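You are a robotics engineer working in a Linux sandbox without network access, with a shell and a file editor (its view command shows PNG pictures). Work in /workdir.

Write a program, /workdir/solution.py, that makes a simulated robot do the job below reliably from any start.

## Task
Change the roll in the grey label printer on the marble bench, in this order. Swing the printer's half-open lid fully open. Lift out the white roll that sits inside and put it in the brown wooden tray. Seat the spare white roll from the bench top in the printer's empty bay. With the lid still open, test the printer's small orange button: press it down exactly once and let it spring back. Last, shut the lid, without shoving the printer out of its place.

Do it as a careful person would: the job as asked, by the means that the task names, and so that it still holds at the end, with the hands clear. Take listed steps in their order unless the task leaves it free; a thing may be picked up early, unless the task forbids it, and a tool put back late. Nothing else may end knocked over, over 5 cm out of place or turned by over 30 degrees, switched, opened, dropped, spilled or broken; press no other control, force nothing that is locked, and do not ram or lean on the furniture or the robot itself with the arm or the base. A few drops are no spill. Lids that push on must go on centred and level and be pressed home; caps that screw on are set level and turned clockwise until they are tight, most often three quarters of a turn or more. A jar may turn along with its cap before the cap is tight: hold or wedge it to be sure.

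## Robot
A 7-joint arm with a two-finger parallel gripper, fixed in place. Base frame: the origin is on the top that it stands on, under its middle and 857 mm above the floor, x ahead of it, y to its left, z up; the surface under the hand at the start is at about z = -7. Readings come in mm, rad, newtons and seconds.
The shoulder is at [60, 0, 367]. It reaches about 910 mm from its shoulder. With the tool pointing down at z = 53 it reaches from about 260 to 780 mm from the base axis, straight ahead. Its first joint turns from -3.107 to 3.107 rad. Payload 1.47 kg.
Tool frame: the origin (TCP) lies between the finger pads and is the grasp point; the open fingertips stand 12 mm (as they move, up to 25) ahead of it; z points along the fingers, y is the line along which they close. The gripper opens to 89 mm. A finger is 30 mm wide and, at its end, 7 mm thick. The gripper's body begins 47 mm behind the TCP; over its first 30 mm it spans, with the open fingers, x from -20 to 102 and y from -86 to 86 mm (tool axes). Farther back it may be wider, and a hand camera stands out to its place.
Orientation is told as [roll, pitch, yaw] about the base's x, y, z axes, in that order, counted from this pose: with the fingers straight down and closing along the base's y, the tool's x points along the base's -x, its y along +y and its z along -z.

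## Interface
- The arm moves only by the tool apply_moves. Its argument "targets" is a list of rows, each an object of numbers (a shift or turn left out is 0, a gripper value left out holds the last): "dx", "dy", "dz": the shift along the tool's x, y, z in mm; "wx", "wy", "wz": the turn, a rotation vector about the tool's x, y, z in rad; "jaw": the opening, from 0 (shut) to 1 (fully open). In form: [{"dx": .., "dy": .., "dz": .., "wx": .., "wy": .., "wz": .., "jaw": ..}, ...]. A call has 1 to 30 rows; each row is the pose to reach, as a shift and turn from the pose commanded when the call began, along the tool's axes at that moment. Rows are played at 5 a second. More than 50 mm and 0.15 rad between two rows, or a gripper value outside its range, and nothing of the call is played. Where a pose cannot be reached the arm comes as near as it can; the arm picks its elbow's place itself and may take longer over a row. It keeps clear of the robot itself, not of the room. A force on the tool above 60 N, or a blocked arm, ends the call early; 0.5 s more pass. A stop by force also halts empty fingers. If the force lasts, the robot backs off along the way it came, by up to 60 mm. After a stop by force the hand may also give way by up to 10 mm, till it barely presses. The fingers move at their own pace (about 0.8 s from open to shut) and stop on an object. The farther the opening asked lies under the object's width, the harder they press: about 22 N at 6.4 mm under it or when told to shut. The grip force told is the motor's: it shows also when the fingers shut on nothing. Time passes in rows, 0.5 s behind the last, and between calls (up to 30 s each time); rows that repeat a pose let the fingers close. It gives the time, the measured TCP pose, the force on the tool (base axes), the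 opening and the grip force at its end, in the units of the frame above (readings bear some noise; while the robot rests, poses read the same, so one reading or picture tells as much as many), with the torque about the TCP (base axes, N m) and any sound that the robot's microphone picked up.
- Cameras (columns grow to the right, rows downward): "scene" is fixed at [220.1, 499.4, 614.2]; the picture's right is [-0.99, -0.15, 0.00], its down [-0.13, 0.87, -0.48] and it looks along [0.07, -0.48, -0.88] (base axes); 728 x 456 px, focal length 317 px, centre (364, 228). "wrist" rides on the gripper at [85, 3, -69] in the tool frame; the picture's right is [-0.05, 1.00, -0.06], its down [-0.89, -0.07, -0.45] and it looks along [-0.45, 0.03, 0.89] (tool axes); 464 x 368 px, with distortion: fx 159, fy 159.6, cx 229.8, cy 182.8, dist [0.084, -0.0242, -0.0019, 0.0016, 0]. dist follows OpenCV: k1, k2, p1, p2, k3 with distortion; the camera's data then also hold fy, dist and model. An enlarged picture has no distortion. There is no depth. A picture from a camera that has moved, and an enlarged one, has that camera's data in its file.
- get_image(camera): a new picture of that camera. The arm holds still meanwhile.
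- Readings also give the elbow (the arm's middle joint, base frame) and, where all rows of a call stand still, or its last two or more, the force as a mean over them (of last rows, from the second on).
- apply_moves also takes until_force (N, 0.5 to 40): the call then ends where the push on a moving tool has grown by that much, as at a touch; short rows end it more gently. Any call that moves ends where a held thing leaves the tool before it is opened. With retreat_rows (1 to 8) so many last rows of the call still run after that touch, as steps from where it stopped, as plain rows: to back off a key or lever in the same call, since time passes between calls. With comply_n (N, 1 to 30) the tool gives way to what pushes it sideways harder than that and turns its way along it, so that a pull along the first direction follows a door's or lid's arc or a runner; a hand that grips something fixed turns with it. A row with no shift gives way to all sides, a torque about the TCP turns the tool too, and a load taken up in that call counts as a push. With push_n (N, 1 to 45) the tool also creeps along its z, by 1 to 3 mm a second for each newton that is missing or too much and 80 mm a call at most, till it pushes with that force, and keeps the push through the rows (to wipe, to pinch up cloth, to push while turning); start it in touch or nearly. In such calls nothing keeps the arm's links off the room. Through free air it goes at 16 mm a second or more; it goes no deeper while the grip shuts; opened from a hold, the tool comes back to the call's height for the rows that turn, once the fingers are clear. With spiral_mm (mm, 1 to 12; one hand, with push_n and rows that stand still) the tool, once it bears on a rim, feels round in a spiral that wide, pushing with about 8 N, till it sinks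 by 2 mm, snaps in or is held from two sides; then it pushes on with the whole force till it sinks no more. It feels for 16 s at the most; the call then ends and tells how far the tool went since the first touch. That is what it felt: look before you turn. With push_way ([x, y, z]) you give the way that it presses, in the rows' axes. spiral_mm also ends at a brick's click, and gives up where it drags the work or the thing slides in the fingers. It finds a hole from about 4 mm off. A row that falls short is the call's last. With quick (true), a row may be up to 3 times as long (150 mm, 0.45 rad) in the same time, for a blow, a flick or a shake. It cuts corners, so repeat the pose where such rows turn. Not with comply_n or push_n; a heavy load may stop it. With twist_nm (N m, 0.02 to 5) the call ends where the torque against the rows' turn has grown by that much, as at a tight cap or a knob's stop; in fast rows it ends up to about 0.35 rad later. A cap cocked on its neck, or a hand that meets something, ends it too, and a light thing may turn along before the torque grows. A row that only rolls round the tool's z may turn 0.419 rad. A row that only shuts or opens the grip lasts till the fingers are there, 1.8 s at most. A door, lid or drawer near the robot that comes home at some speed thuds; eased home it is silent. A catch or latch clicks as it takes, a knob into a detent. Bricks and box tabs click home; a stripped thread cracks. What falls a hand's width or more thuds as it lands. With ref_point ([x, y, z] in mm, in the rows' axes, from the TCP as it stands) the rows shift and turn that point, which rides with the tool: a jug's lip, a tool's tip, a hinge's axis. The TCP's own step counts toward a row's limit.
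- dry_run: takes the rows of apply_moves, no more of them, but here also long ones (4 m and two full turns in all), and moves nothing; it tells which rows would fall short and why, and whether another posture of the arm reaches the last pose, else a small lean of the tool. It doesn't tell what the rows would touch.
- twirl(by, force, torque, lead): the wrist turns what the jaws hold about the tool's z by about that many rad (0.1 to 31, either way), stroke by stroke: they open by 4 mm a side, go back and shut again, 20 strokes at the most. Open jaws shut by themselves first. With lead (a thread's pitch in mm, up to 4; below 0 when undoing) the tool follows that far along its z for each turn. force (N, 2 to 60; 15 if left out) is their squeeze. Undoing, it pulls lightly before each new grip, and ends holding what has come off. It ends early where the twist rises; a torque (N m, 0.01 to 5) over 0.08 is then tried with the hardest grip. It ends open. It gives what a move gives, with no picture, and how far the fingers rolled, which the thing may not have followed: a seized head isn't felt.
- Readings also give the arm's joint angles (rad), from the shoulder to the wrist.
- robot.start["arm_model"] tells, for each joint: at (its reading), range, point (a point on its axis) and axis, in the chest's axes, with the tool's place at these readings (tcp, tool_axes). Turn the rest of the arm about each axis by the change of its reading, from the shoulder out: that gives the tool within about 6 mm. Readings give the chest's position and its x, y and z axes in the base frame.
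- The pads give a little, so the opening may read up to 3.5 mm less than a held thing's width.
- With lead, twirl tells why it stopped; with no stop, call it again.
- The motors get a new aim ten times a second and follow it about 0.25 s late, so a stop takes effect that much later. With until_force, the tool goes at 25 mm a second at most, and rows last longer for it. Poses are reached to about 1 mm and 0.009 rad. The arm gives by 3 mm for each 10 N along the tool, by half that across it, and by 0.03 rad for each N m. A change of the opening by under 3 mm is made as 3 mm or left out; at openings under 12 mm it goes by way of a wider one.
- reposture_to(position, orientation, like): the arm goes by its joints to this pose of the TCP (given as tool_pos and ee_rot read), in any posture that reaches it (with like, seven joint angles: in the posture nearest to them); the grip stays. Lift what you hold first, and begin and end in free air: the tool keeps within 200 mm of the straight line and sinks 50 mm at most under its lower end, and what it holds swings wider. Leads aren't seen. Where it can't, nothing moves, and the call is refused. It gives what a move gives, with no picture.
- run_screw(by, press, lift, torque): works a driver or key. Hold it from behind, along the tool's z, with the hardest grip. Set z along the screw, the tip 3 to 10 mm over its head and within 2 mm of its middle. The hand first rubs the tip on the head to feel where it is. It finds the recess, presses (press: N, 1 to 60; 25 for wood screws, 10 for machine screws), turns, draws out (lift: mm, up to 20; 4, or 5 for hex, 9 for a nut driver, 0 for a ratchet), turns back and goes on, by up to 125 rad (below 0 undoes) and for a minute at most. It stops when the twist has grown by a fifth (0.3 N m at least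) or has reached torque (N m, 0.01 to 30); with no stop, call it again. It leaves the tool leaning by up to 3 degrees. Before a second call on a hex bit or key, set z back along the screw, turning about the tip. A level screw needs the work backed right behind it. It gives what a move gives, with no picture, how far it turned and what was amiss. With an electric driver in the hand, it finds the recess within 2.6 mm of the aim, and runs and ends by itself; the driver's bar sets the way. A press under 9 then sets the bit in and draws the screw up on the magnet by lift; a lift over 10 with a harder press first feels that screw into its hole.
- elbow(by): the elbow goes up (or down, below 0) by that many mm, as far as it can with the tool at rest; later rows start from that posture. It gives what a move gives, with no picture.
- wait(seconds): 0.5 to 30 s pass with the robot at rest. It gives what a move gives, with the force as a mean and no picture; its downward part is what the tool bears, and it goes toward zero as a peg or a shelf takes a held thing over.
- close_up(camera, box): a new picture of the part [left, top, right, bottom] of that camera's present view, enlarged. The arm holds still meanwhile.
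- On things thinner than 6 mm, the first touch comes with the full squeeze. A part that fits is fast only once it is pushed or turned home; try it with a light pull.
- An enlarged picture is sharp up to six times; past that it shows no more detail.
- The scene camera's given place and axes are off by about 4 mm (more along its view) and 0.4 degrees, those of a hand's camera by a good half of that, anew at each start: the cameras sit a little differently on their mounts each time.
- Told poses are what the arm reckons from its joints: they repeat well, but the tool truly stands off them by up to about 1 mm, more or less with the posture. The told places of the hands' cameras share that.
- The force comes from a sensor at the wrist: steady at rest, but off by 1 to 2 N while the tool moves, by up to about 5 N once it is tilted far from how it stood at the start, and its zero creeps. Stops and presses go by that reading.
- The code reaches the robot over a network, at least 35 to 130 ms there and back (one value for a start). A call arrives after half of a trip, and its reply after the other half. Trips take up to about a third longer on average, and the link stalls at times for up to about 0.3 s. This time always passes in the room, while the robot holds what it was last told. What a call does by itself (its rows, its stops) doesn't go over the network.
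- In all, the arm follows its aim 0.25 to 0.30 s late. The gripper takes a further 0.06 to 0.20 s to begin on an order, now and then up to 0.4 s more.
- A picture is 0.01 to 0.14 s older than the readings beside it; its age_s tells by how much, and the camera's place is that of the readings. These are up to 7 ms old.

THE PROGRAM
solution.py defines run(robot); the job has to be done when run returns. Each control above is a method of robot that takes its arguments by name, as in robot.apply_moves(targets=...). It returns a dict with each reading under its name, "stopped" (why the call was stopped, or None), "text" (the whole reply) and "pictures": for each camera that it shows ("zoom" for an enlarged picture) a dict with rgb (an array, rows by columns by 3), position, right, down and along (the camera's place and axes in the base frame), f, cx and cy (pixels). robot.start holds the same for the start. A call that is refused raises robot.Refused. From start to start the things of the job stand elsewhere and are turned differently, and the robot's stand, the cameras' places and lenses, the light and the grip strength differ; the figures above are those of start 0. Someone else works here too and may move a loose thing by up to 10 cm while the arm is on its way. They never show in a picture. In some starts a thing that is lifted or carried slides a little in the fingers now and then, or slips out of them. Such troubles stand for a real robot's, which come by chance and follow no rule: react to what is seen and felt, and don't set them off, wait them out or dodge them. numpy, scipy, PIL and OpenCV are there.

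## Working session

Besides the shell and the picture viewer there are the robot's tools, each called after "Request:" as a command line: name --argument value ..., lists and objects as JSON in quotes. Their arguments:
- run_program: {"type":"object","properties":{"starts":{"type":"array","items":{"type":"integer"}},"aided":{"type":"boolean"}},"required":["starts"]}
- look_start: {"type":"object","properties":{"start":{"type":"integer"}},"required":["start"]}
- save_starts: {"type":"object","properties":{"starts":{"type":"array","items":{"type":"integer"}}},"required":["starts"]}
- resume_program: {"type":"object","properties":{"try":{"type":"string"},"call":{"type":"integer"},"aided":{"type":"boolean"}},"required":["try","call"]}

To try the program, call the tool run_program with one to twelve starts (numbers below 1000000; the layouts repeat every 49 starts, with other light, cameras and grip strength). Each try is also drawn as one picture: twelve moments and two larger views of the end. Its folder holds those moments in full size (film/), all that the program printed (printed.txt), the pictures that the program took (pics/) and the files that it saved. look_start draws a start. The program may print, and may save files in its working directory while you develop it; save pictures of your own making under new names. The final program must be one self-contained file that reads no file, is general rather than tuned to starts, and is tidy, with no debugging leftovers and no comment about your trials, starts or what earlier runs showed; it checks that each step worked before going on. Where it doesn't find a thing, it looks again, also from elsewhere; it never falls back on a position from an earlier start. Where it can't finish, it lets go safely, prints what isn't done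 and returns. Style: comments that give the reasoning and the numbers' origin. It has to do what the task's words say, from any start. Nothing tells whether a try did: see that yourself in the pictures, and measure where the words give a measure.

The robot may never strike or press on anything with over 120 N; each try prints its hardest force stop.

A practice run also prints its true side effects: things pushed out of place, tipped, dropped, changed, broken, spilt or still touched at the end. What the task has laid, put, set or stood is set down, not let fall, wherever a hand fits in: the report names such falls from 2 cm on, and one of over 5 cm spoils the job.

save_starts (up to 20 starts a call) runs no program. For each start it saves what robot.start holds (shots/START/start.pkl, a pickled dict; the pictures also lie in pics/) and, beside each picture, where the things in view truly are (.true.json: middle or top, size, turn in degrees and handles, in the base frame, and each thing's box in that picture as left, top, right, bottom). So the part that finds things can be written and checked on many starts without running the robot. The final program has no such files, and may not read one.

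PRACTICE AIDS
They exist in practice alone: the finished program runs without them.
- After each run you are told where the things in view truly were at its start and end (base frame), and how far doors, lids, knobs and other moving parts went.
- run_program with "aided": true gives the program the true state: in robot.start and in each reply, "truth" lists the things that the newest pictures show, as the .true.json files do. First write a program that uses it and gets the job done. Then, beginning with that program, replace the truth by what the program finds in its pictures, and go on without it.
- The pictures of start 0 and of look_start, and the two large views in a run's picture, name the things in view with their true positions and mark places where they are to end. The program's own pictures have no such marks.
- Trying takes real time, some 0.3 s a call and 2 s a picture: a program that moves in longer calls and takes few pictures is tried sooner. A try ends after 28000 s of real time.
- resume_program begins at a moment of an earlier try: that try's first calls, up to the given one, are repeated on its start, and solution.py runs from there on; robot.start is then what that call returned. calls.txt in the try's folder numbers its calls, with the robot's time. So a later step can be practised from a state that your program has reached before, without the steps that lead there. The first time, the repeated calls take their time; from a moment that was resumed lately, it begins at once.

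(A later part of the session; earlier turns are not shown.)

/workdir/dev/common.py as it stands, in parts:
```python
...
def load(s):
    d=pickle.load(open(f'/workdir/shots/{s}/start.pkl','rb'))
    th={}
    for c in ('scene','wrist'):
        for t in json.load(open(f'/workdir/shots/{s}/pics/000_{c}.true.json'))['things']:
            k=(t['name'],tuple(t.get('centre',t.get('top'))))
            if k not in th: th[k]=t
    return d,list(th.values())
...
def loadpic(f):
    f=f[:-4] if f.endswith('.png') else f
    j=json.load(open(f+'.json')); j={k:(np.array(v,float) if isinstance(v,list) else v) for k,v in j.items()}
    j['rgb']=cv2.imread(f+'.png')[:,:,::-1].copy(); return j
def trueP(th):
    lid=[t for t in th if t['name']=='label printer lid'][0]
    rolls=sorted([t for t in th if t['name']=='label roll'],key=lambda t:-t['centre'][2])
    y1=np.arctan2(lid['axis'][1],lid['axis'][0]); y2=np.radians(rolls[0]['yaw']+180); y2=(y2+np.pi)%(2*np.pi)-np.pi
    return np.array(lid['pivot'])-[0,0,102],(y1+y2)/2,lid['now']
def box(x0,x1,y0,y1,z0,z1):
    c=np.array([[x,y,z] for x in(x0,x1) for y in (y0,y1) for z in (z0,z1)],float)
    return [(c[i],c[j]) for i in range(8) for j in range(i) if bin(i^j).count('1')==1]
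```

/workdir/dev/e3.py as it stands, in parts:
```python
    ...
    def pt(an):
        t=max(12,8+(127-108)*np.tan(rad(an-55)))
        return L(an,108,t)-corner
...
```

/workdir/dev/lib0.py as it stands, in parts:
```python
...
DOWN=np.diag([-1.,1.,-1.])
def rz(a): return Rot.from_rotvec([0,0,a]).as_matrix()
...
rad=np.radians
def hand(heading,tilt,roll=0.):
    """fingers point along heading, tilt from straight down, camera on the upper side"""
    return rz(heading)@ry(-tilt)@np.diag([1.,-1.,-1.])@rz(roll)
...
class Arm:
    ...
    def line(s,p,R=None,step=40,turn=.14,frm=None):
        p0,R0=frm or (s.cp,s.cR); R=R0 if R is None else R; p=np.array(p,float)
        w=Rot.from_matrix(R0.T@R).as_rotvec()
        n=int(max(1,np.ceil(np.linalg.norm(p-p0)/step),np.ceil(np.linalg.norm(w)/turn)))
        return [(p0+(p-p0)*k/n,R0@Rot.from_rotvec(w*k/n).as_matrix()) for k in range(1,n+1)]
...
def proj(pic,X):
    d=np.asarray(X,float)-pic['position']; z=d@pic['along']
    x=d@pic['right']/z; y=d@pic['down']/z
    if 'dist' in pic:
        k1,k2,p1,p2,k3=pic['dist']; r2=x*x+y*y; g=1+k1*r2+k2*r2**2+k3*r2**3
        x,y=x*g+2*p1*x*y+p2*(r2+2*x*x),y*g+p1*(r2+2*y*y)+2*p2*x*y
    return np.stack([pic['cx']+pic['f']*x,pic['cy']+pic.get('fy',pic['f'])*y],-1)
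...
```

View /workdir/pics/a2.png

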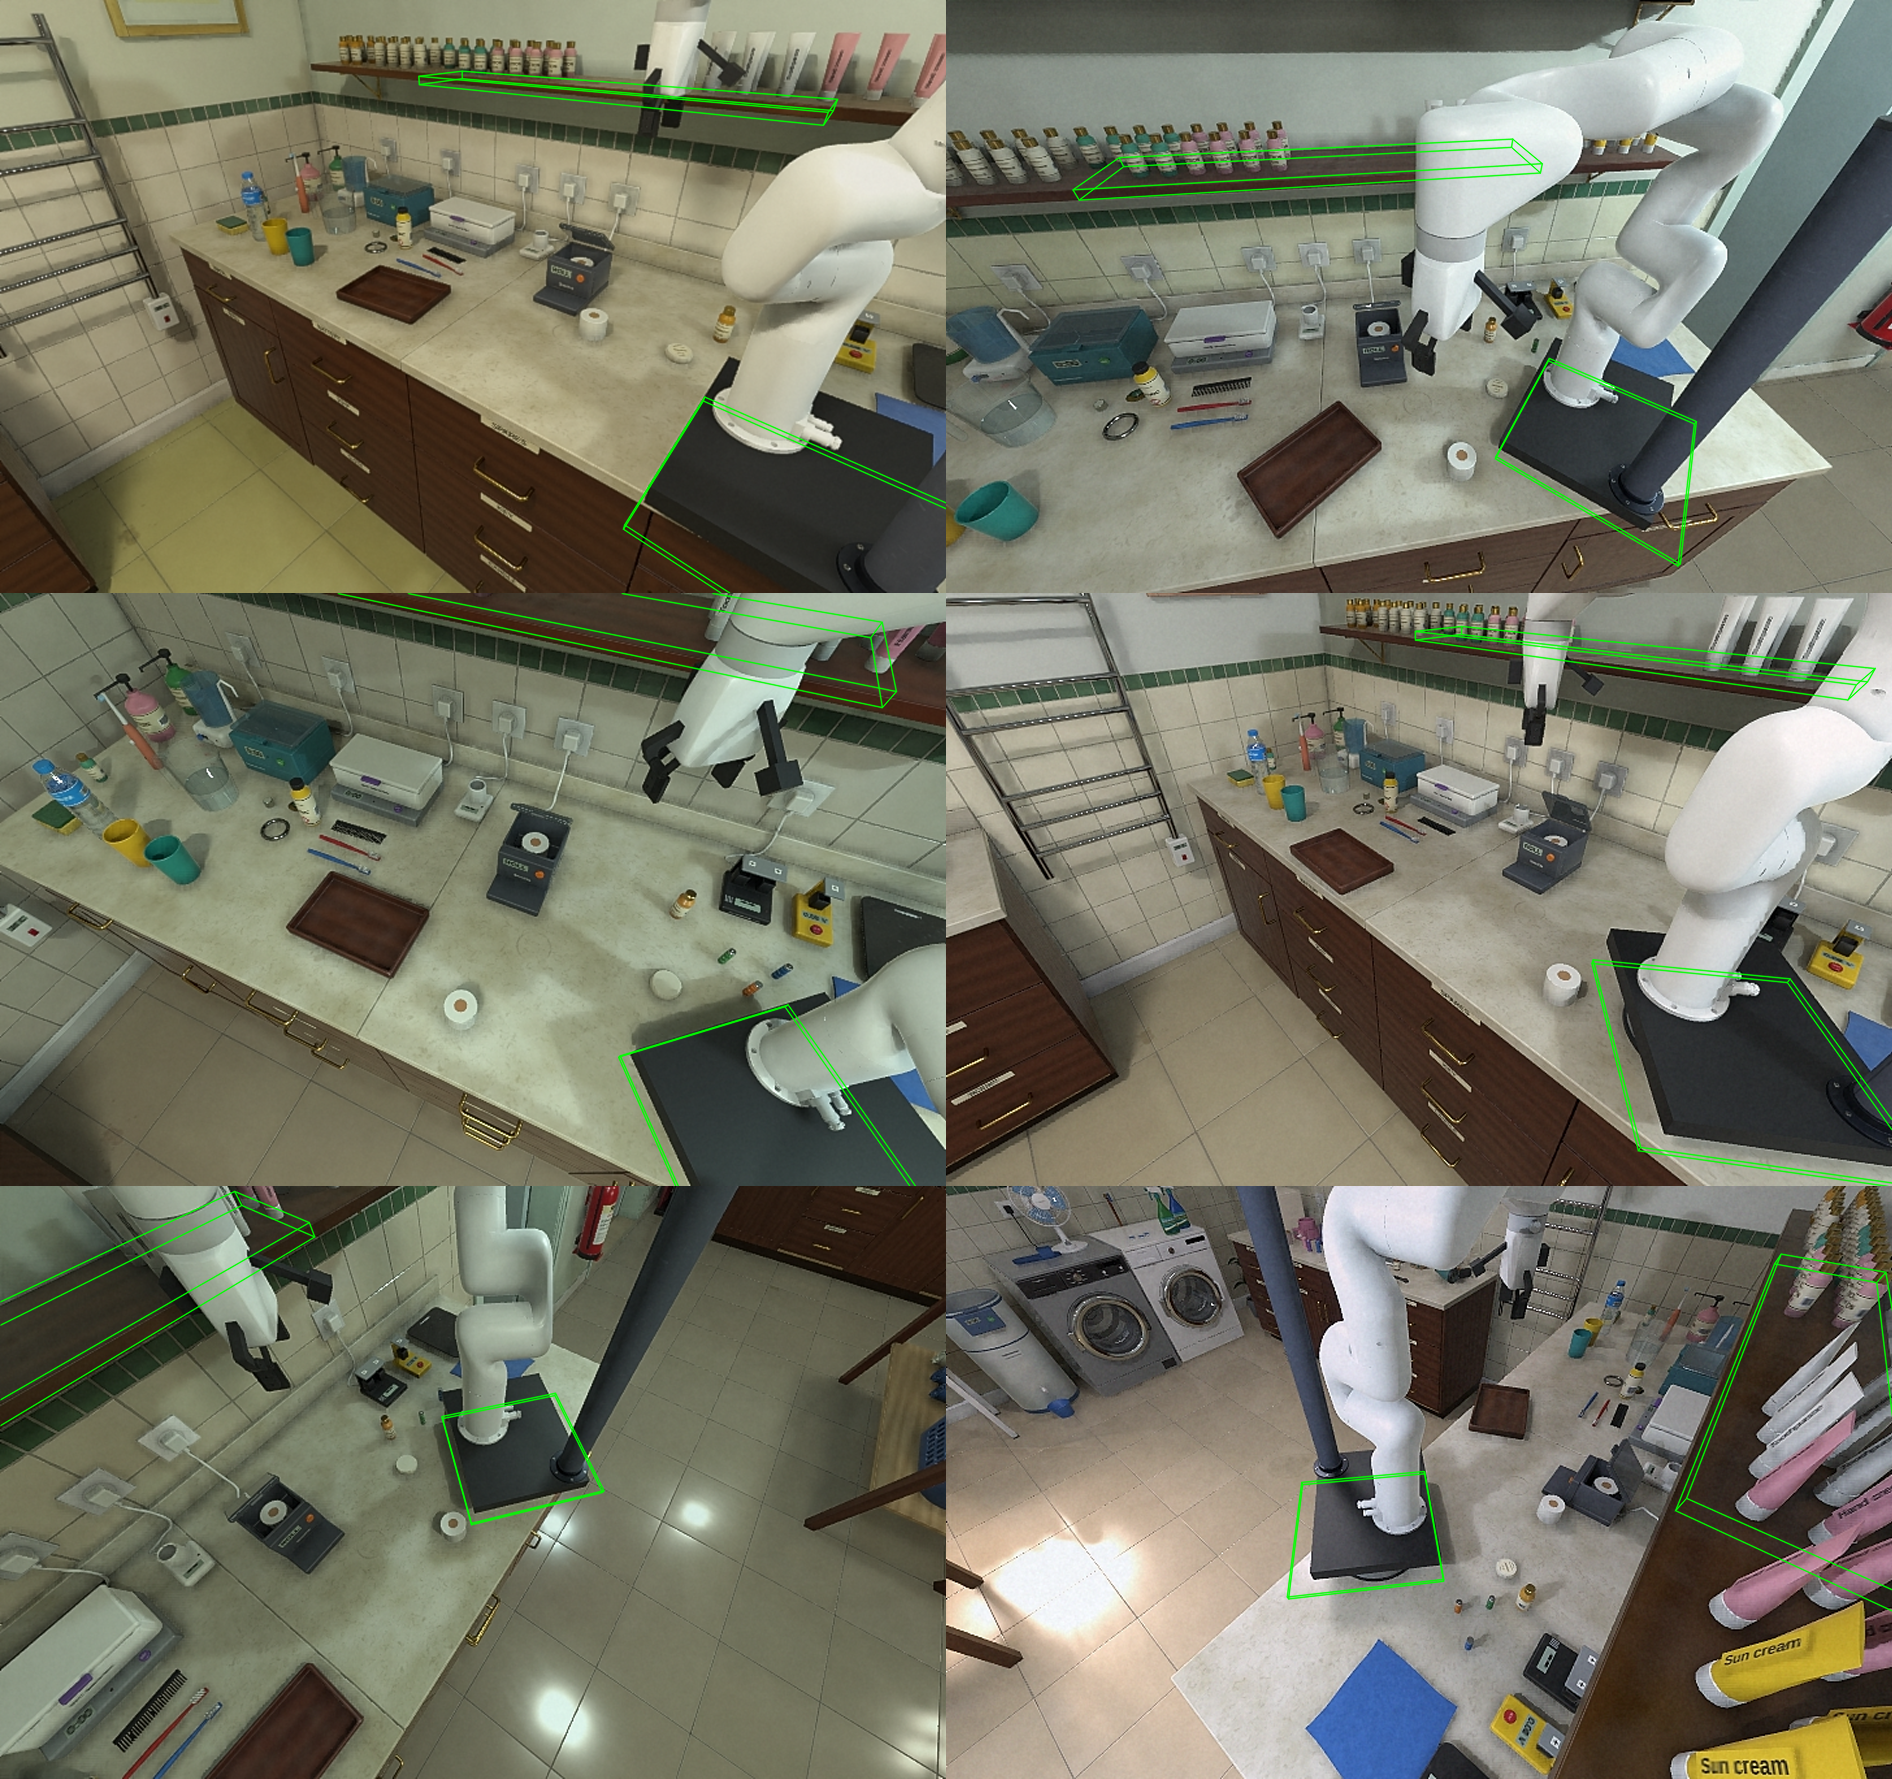

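```bash
cd /workdir/dev; cat > kin.py <<'E'
from common import *
from lib0 import *
class Chain:
    def __init__(s,m,chest):
        s.q0=np.array(m['at']); s.lo,s.hi=np.array(m['range']).T
        s.pt=np.array(m['point'])+chest; s.ax=np.array(m['axis']); s.ax/=np.linalg.norm(s.ax,axis=1)[:,None]
        s.tcp=np.array(m['tcp'])+chest; s.R=np.array(m['tool_axes']).T
    def fk(s,q):
        Rs=Rot.from_rotvec(s.ax*(q-s.q0)[:,None]).as_matrix(); R=np.eye(3); t=np.zeros(3); P=[];A=[]
        for i in range(7):
            P.append(R@s.pt[i]+t); A.append(R@s.ax[i])
            t=t+R@(s.pt[i]-Rs[i]@s.pt[i]); R=R@Rs[i]
        return R@s.tcp+t,R@s.R,np.array(P),np.array(A)
    def step(s,q,p,R,it=4):
        for _ in range(it):
            p0,R0,P,A=s.fk(q); e=np.r_[(p-p0)/300,Rot.from_matrix(R@R0.T).as_rotvec()]
            J=np.vstack([np.cross(A,p0-P).T/300,A.T])
            q=q+J.T@np.linalg.solve(J@J.T+1e-3*np.eye(6),e)
        return q
    def go(s,q,p,R):
        p0,R0,_,_=s.fk(q)
        for pp,RR in Arm.line(None,p,R,20,.07,frm=(p0,R0)): q=s.step(q,pp,RR)
        return q
if __name__=='__main__':
    d,th=load(0); o,yaw,_=trueP(th); C=Chain(d['arm_model'],np.array(d['chest position'])); Rp=rz(yaw); P=lambda *x:o+Rp@np.array(x,float); h=yaw-np.pi/2
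    q=C.go(C.q0,P(-100,300,330),DOWN); print(q,'[0.62, -0.363, -0.131, 2.412, -0.051, 1.091, -2.621]')
    for k in (1,2,3): q=C.go(q,P(-100,300,330),DOWN@rz(3.221*k/3))
    print(q,'[0.129, -0.38, 0.316, 2.41, 0.133, 1.098, 0.443]')
    q=C.go(q,P(0,184,216),hand(h,rad(50))); print(q,'[-0.1   0.37  0.75  2.2  -1.33  1.18  2.4 ]')
    q=C.go(q,P(0,-3,207),hand(h,rad(50))); print(q,'[-0.3   0.51  0.56  2.01 -1.57  0.95  2.21]')
    q=C.go(q,P(0,60,84),hand(h,rad(33))); print(q,'[-0.27  0.71  0.52  1.99 -1.48  0.8   2.23]')
    for z in (274,266,240):
        q=C.go(q,P(0,-73,z),hand(h,rad(35))); p,R,Pt,A=C.fk(q); print(q,'elbow',Rp.T@(Pt[3]-o),'wrist',Rp.T@(Pt[5]-o),'ax5',Rp.T@A[4],'ax6',Rp.T@A[5], Rp.T@(Pt[5]-o+90*A[5]),Rp.T@(Pt[5]-o-90*A[5]))
    # overlay on pictures
    out=[]
    for s in (2,34,12,27):
        d,th=load(s); C=Chain(d['arm_model'],np.array(d['chest position'])); pic=d['pictures']['scene']; p,R,Pt,A=C.fk(C.q0)
        sc=1.3; im=cv2.resize(pic['rgb'][:,:,::-1],None,fx=sc,fy=sc,interpolation=cv2.INTER_CUBIC)
        E=list(zip(Pt[:-1],Pt[1:]))+[(Pt[6],p),(Pt[5],Pt[5]+100*A[5]),(Pt[3],Pt[3]+100*A[3]),(Pt[1],Pt[1]+100*A[1])]+box(-150,140,-130,190,75,100)+[(np.array([-100,140,100.]),np.array([-100,140,600.]))]
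        for a,b in E:
            u,v=[tuple(int(round(v*16)) for v in (proj(pic,x)+.5)*sc-.5) for x in(a,b)]
            cv2.line(im,u,v,(0,255,0),1,cv2.LINE_AA,4)
        out.append(im)
    cv2.imwrite('/workdir/pics/a2.png',np.vstack([np.hstack(out[i:i+2]) for i in (0,2)]))
E
python3 kin.py
```

```text
[ 0.62 -0.36 -0.13  2.41 -0.05  1.09 -2.62] [0.62, -0.363, -0.131, 2.412, -0.051, 1.091, -2.621]
[ 0.13 -0.37  0.32  2.4   0.13  1.1   0.45] [0.129, -0.38, 0.316, 2.41, 0.133, 1.098, 0.443]
[-0.07  0.37  0.72  2.19 -1.32  1.18  2.4 ] [-0.1   0.37  0.75  2.2  -1.33  1.18  2.4 ]
[-0.28  0.5   0.53  2.01 -1.55  0.95  2.21] [-0.3   0.51  0.56  2.01 -1.57  0.95  2.21]
[-0.29  0.73  0.55  1.99 -1.5   0.81  2.24] [-0.27  0.71  0.52  1.99 -1.48  0.8   2.23]
[-0.53  0.51  0.66  1.78 -1.13  0.87  1.64] elbow [-362.93  218.77  609.78] wrist [-75.95  64.56 479.  ] ax5 [ 0.76 -0.33 -0.56] ax6 [-0.07  0.82 -0.57] [-81.82 138.12 427.48] [-70.08  -9.01 530.51]
[-0.52  0.52  0.65  1.78 -1.14  0.86  1.65] elbow [-361.32  216.28  607.46] wrist [-75.85  63.52 471.72] ax5 [ 0.76 -0.32 -0.57] ax6 [-0.08  0.82 -0.57] [-83.22 137.   420.27] [-68.49  -9.95 523.17]
[-0.5   0.56  0.62  1.79 -1.2   0.84  1.71] elbow [-355.63  208.07  599.23] wrist [-75.41  60.17 448.07] ax5 [ 0.74 -0.3  -0.61] ax6 [-0.14  0.81 -0.57] [-87.61 133.21 396.92] [-63.21 -12.87 499.22]
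```

View /workdir/pics/a2.png

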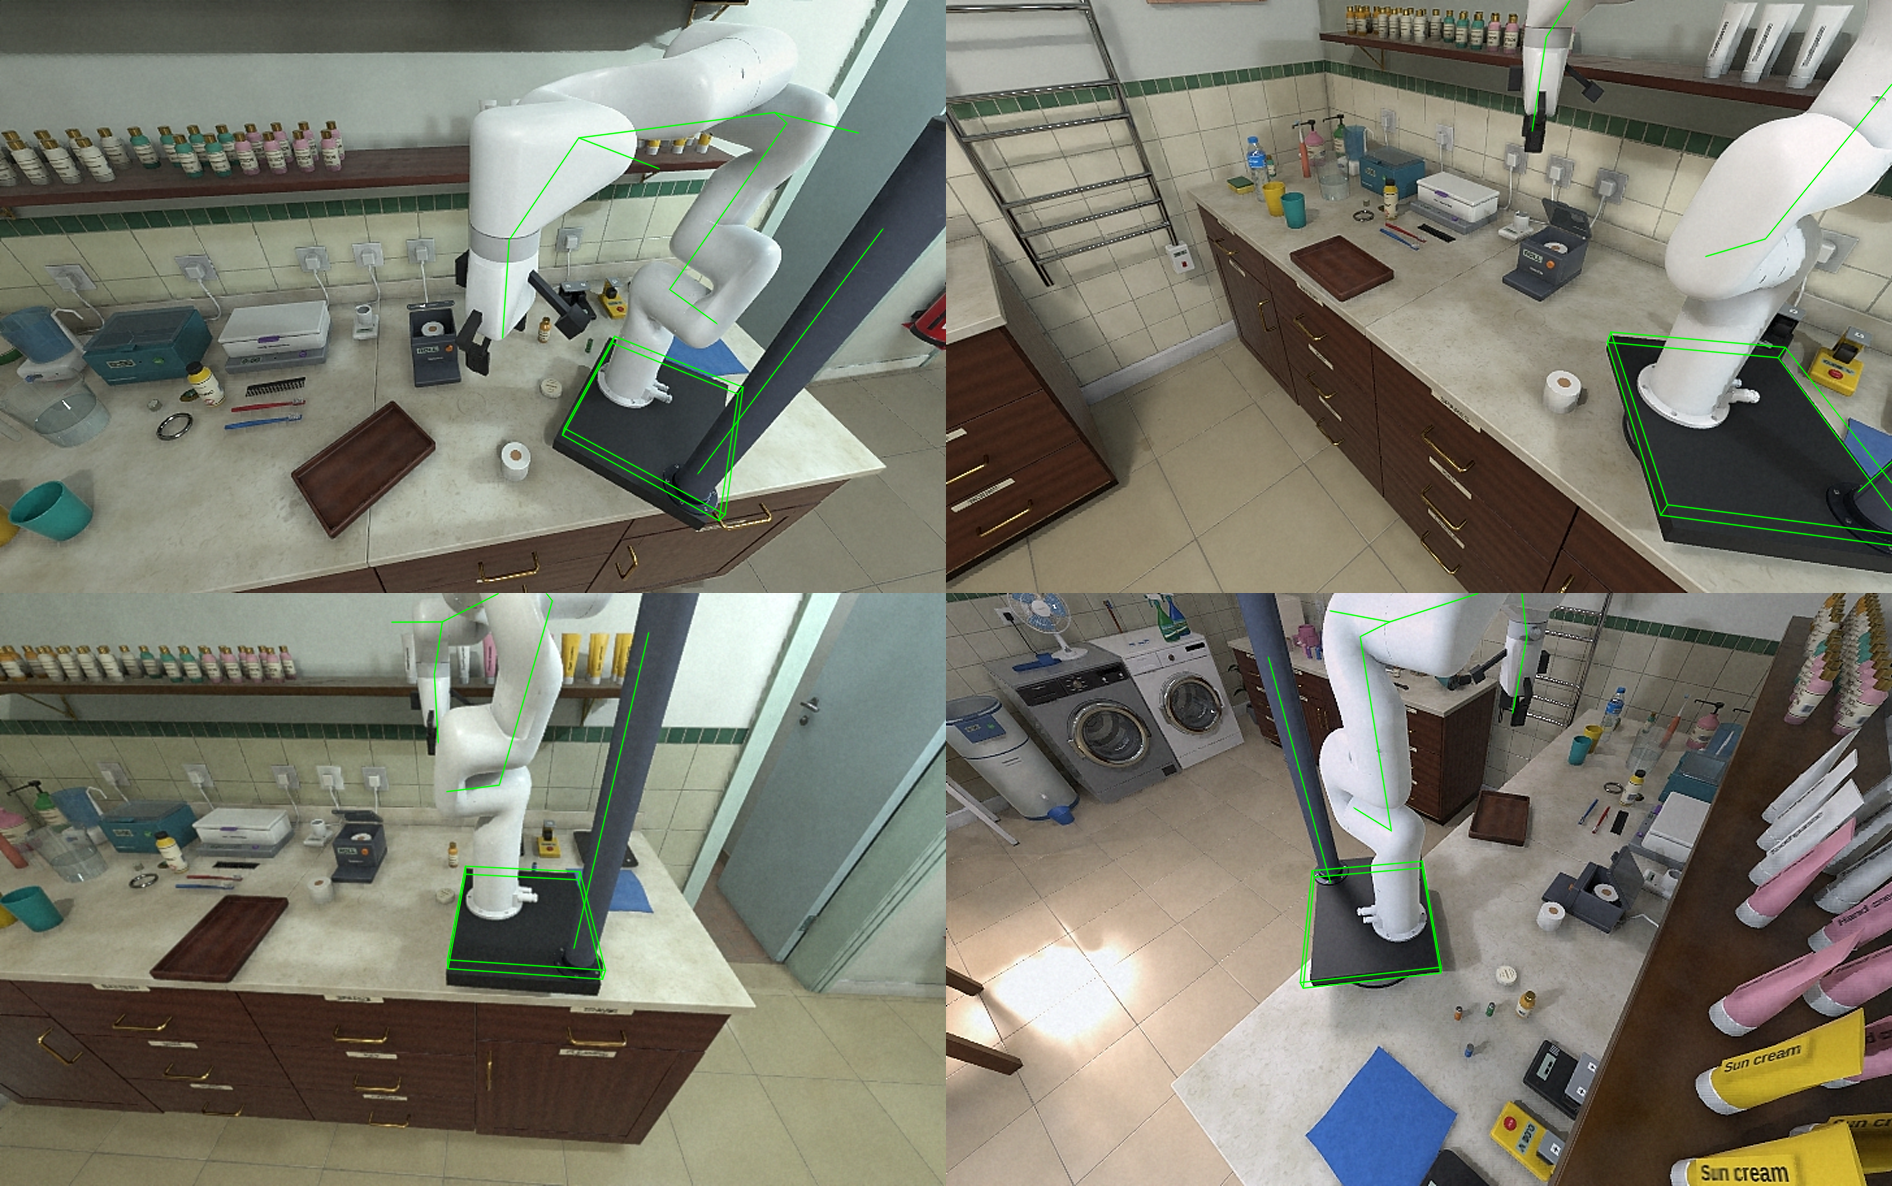

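```bash
cd /workdir/dev; cat > k2.py <<'E'
from kin import *
def spheres(C,q):
    p,R,Pt,A=C.fk(q); w=Pt[5]
    S=[(w,48),(w-85*A[5],48),(w-80*A[5]-70*A[4],45),(w-40*A[5]-140*A[4],50),(w-200*A[4],50),(w-270*A[4],55),(Pt[3],70),(Pt[3]-90*A[3],60),(p-245*R[:,2],50),(p+R@[88,0,-70],28)]
    return np.array([s[0] for s in S]),np.array([s[1] for s in S])
for hd,tl in [(-90,35),(-45,45),(-30,40),(-30,50),(-15,45),(-15,55),(0,45),(0,55),(0,65),(-15,65)]:
    res=[];Q=[]
    for s in (0,2,9,26,27,29,30,34,12,13):
        d,th=load(s); o,yaw,_=trueP(th); C=Chain(d['arm_model'],np.array(d['chest position'])); Rp=rz(yaw); P=lambda *x:o+Rp@np.array(x,float); h=yaw-np.pi/2
        q=np.array([-0.07+yaw-.69,0.37,0.72,2.19,-1.32,1.18,2.4])
        q=C.go(q,P(0,184,216),hand(h,rad(45)))
        R=hand(yaw+rad(hd),rad(tl)); corner=R@[-15,0,25]
        m=1e9
        for X in [(-45,60,260),(-45,-65,255),(-45,-65,190),(-45,50,190),(-45,100,114)]:
            q=C.go(q,P(*X)-corner,R); c,r=spheres(C,q); c=(c-o)@Rp
            dist=np.hypot(np.maximum(c[:,1]+14,0),np.maximum(458-c[:,2],0))-r; m=min(m,dist.min()); Q.append(q)
        res.append(m)
    Q=np.array(Q); print(hd,tl,np.array(res).round(),Q.min(0)[2:],Q.max(0)[2:])
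E
python3 k2.py; cat > ov3.py <<'E'
from kin import *
out=[]
for f,p,e in (('004_start0/pics/014_zoom',[475.3, 67.2, 170.7],[-0.246, 1.216, 2.981]),('004_start0/pics/000_scene',[257.8, 288.7, 376.5],[0,0,0])):
    pic=loadpic('/workdir/runs/'+f); R=Rot.from_euler('xyz',e).as_matrix()@DOWN; T=lambda X:np.array(p)+R@X
    sc=1.5 if 'zoom' in f else 3; im=cv2.resize(pic['rgb'][:,:,::-1],None,fx=sc,fy=sc,interpolation=cv2.INTER_CUBIC); im=(255*(im/255.)**.7).astype(np.uint8)
    d=np.array([13,-4])*pic['f']/1130*1.2
    for a,b in box(-15,15,44.5,51.5,-26,12)+box(-15,15,-51.5,-44.5,-26,12)+box(-58,-36,-20,20,-125,-85)+box(70,100,-12,18,-84,-54)+box(-38,38,-50,50,-130,-47):
        u,v=[tuple(int(round(v*16)) for v in (proj(pic,T(x))+d+.5)*sc-.5) for x in(a,b)]
        cv2.line(im,u,v,(0,255,0),1,cv2.LINE_AA,4)
    out.append(im[:684] if 'zoom' in f else im[:684,750:1650])
cv2.imwrite('/workdir/pics/a2.png',np.hstack(out))
E
python3 ov3.py
```

```text
-90 35 [-36. -38. -33. -40. -32. -38. -23. -36. -34. -38.] [ 0.39  1.63 -1.45  0.56  1.4 ] [ 0.78  2.49 -0.74  0.92  2.36]
-45 45 [-48. -33. -48. -48. -33.  -5. -42. -34. -33. -48.] [-0.71  1.77 -3.35 -0.71  0.66] [ 0.83  2.63 -0.44  0.56  3.31]
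-30 40 [-45. -32. -45. -20. -48. -48. -26. -48. -48. -45.] [-2.47  1.7  -2.56 -0.74 -2.39] [1.46 2.82 2.74 0.49 1.97]
-30 50 [  1.   1. -48.  -3.   1.   1. -48.   1.   1. -41.] [-1.14  1.33 -4.58 -0.41  2.2 ] [ 1.01  2.7  -2.87  0.56  4.3 ]
-15 45 [-49. -49. -49. -49. -49. -49. -49. -49. -49. -49.] [-2.24  0.83 -5.13 -0.89  1.5 ] [ 1.37  2.58 -2.47  0.52  4.54]
-15 55 [-14. -14. -48. -14. -14. -14. -48. -14. -14. -14.] [-0.66  1.13 -4.71 -0.65  2.32] [ 1.47  2.75 -3.46  0.77  4.16]
0 45 [-50. -55. -50. -55. -49. -55. -48. -49. -49. -50.] [-1.99 -0.9  -5.3  -1.38  1.73] [ 1.44  2.66 -1.84  0.77  4.45]
0 55 [-32. -36. -50. -34. -33. -37. -48. -36. -35. -29.] [-0.7  -0.95 -5.05 -1.4   1.25] [ 2.1   2.69 -3.55  0.98  4.27]
0 65 [-20. -23. -15. -23. -19. -24. -48. -21. -20. -21.] [-0.35 -0.95 -4.9  -1.39  1.05] [ 2.33  2.71 -3.95  1.1   4.04]
-15 65 [ 8.  8.  9.  2. 13.  7. 25.  9. 11.  2.] [-0.25  1.8  -4.93  0.28  3.  ] [ 1.15  2.81 -3.48  1.07  4.07]
```

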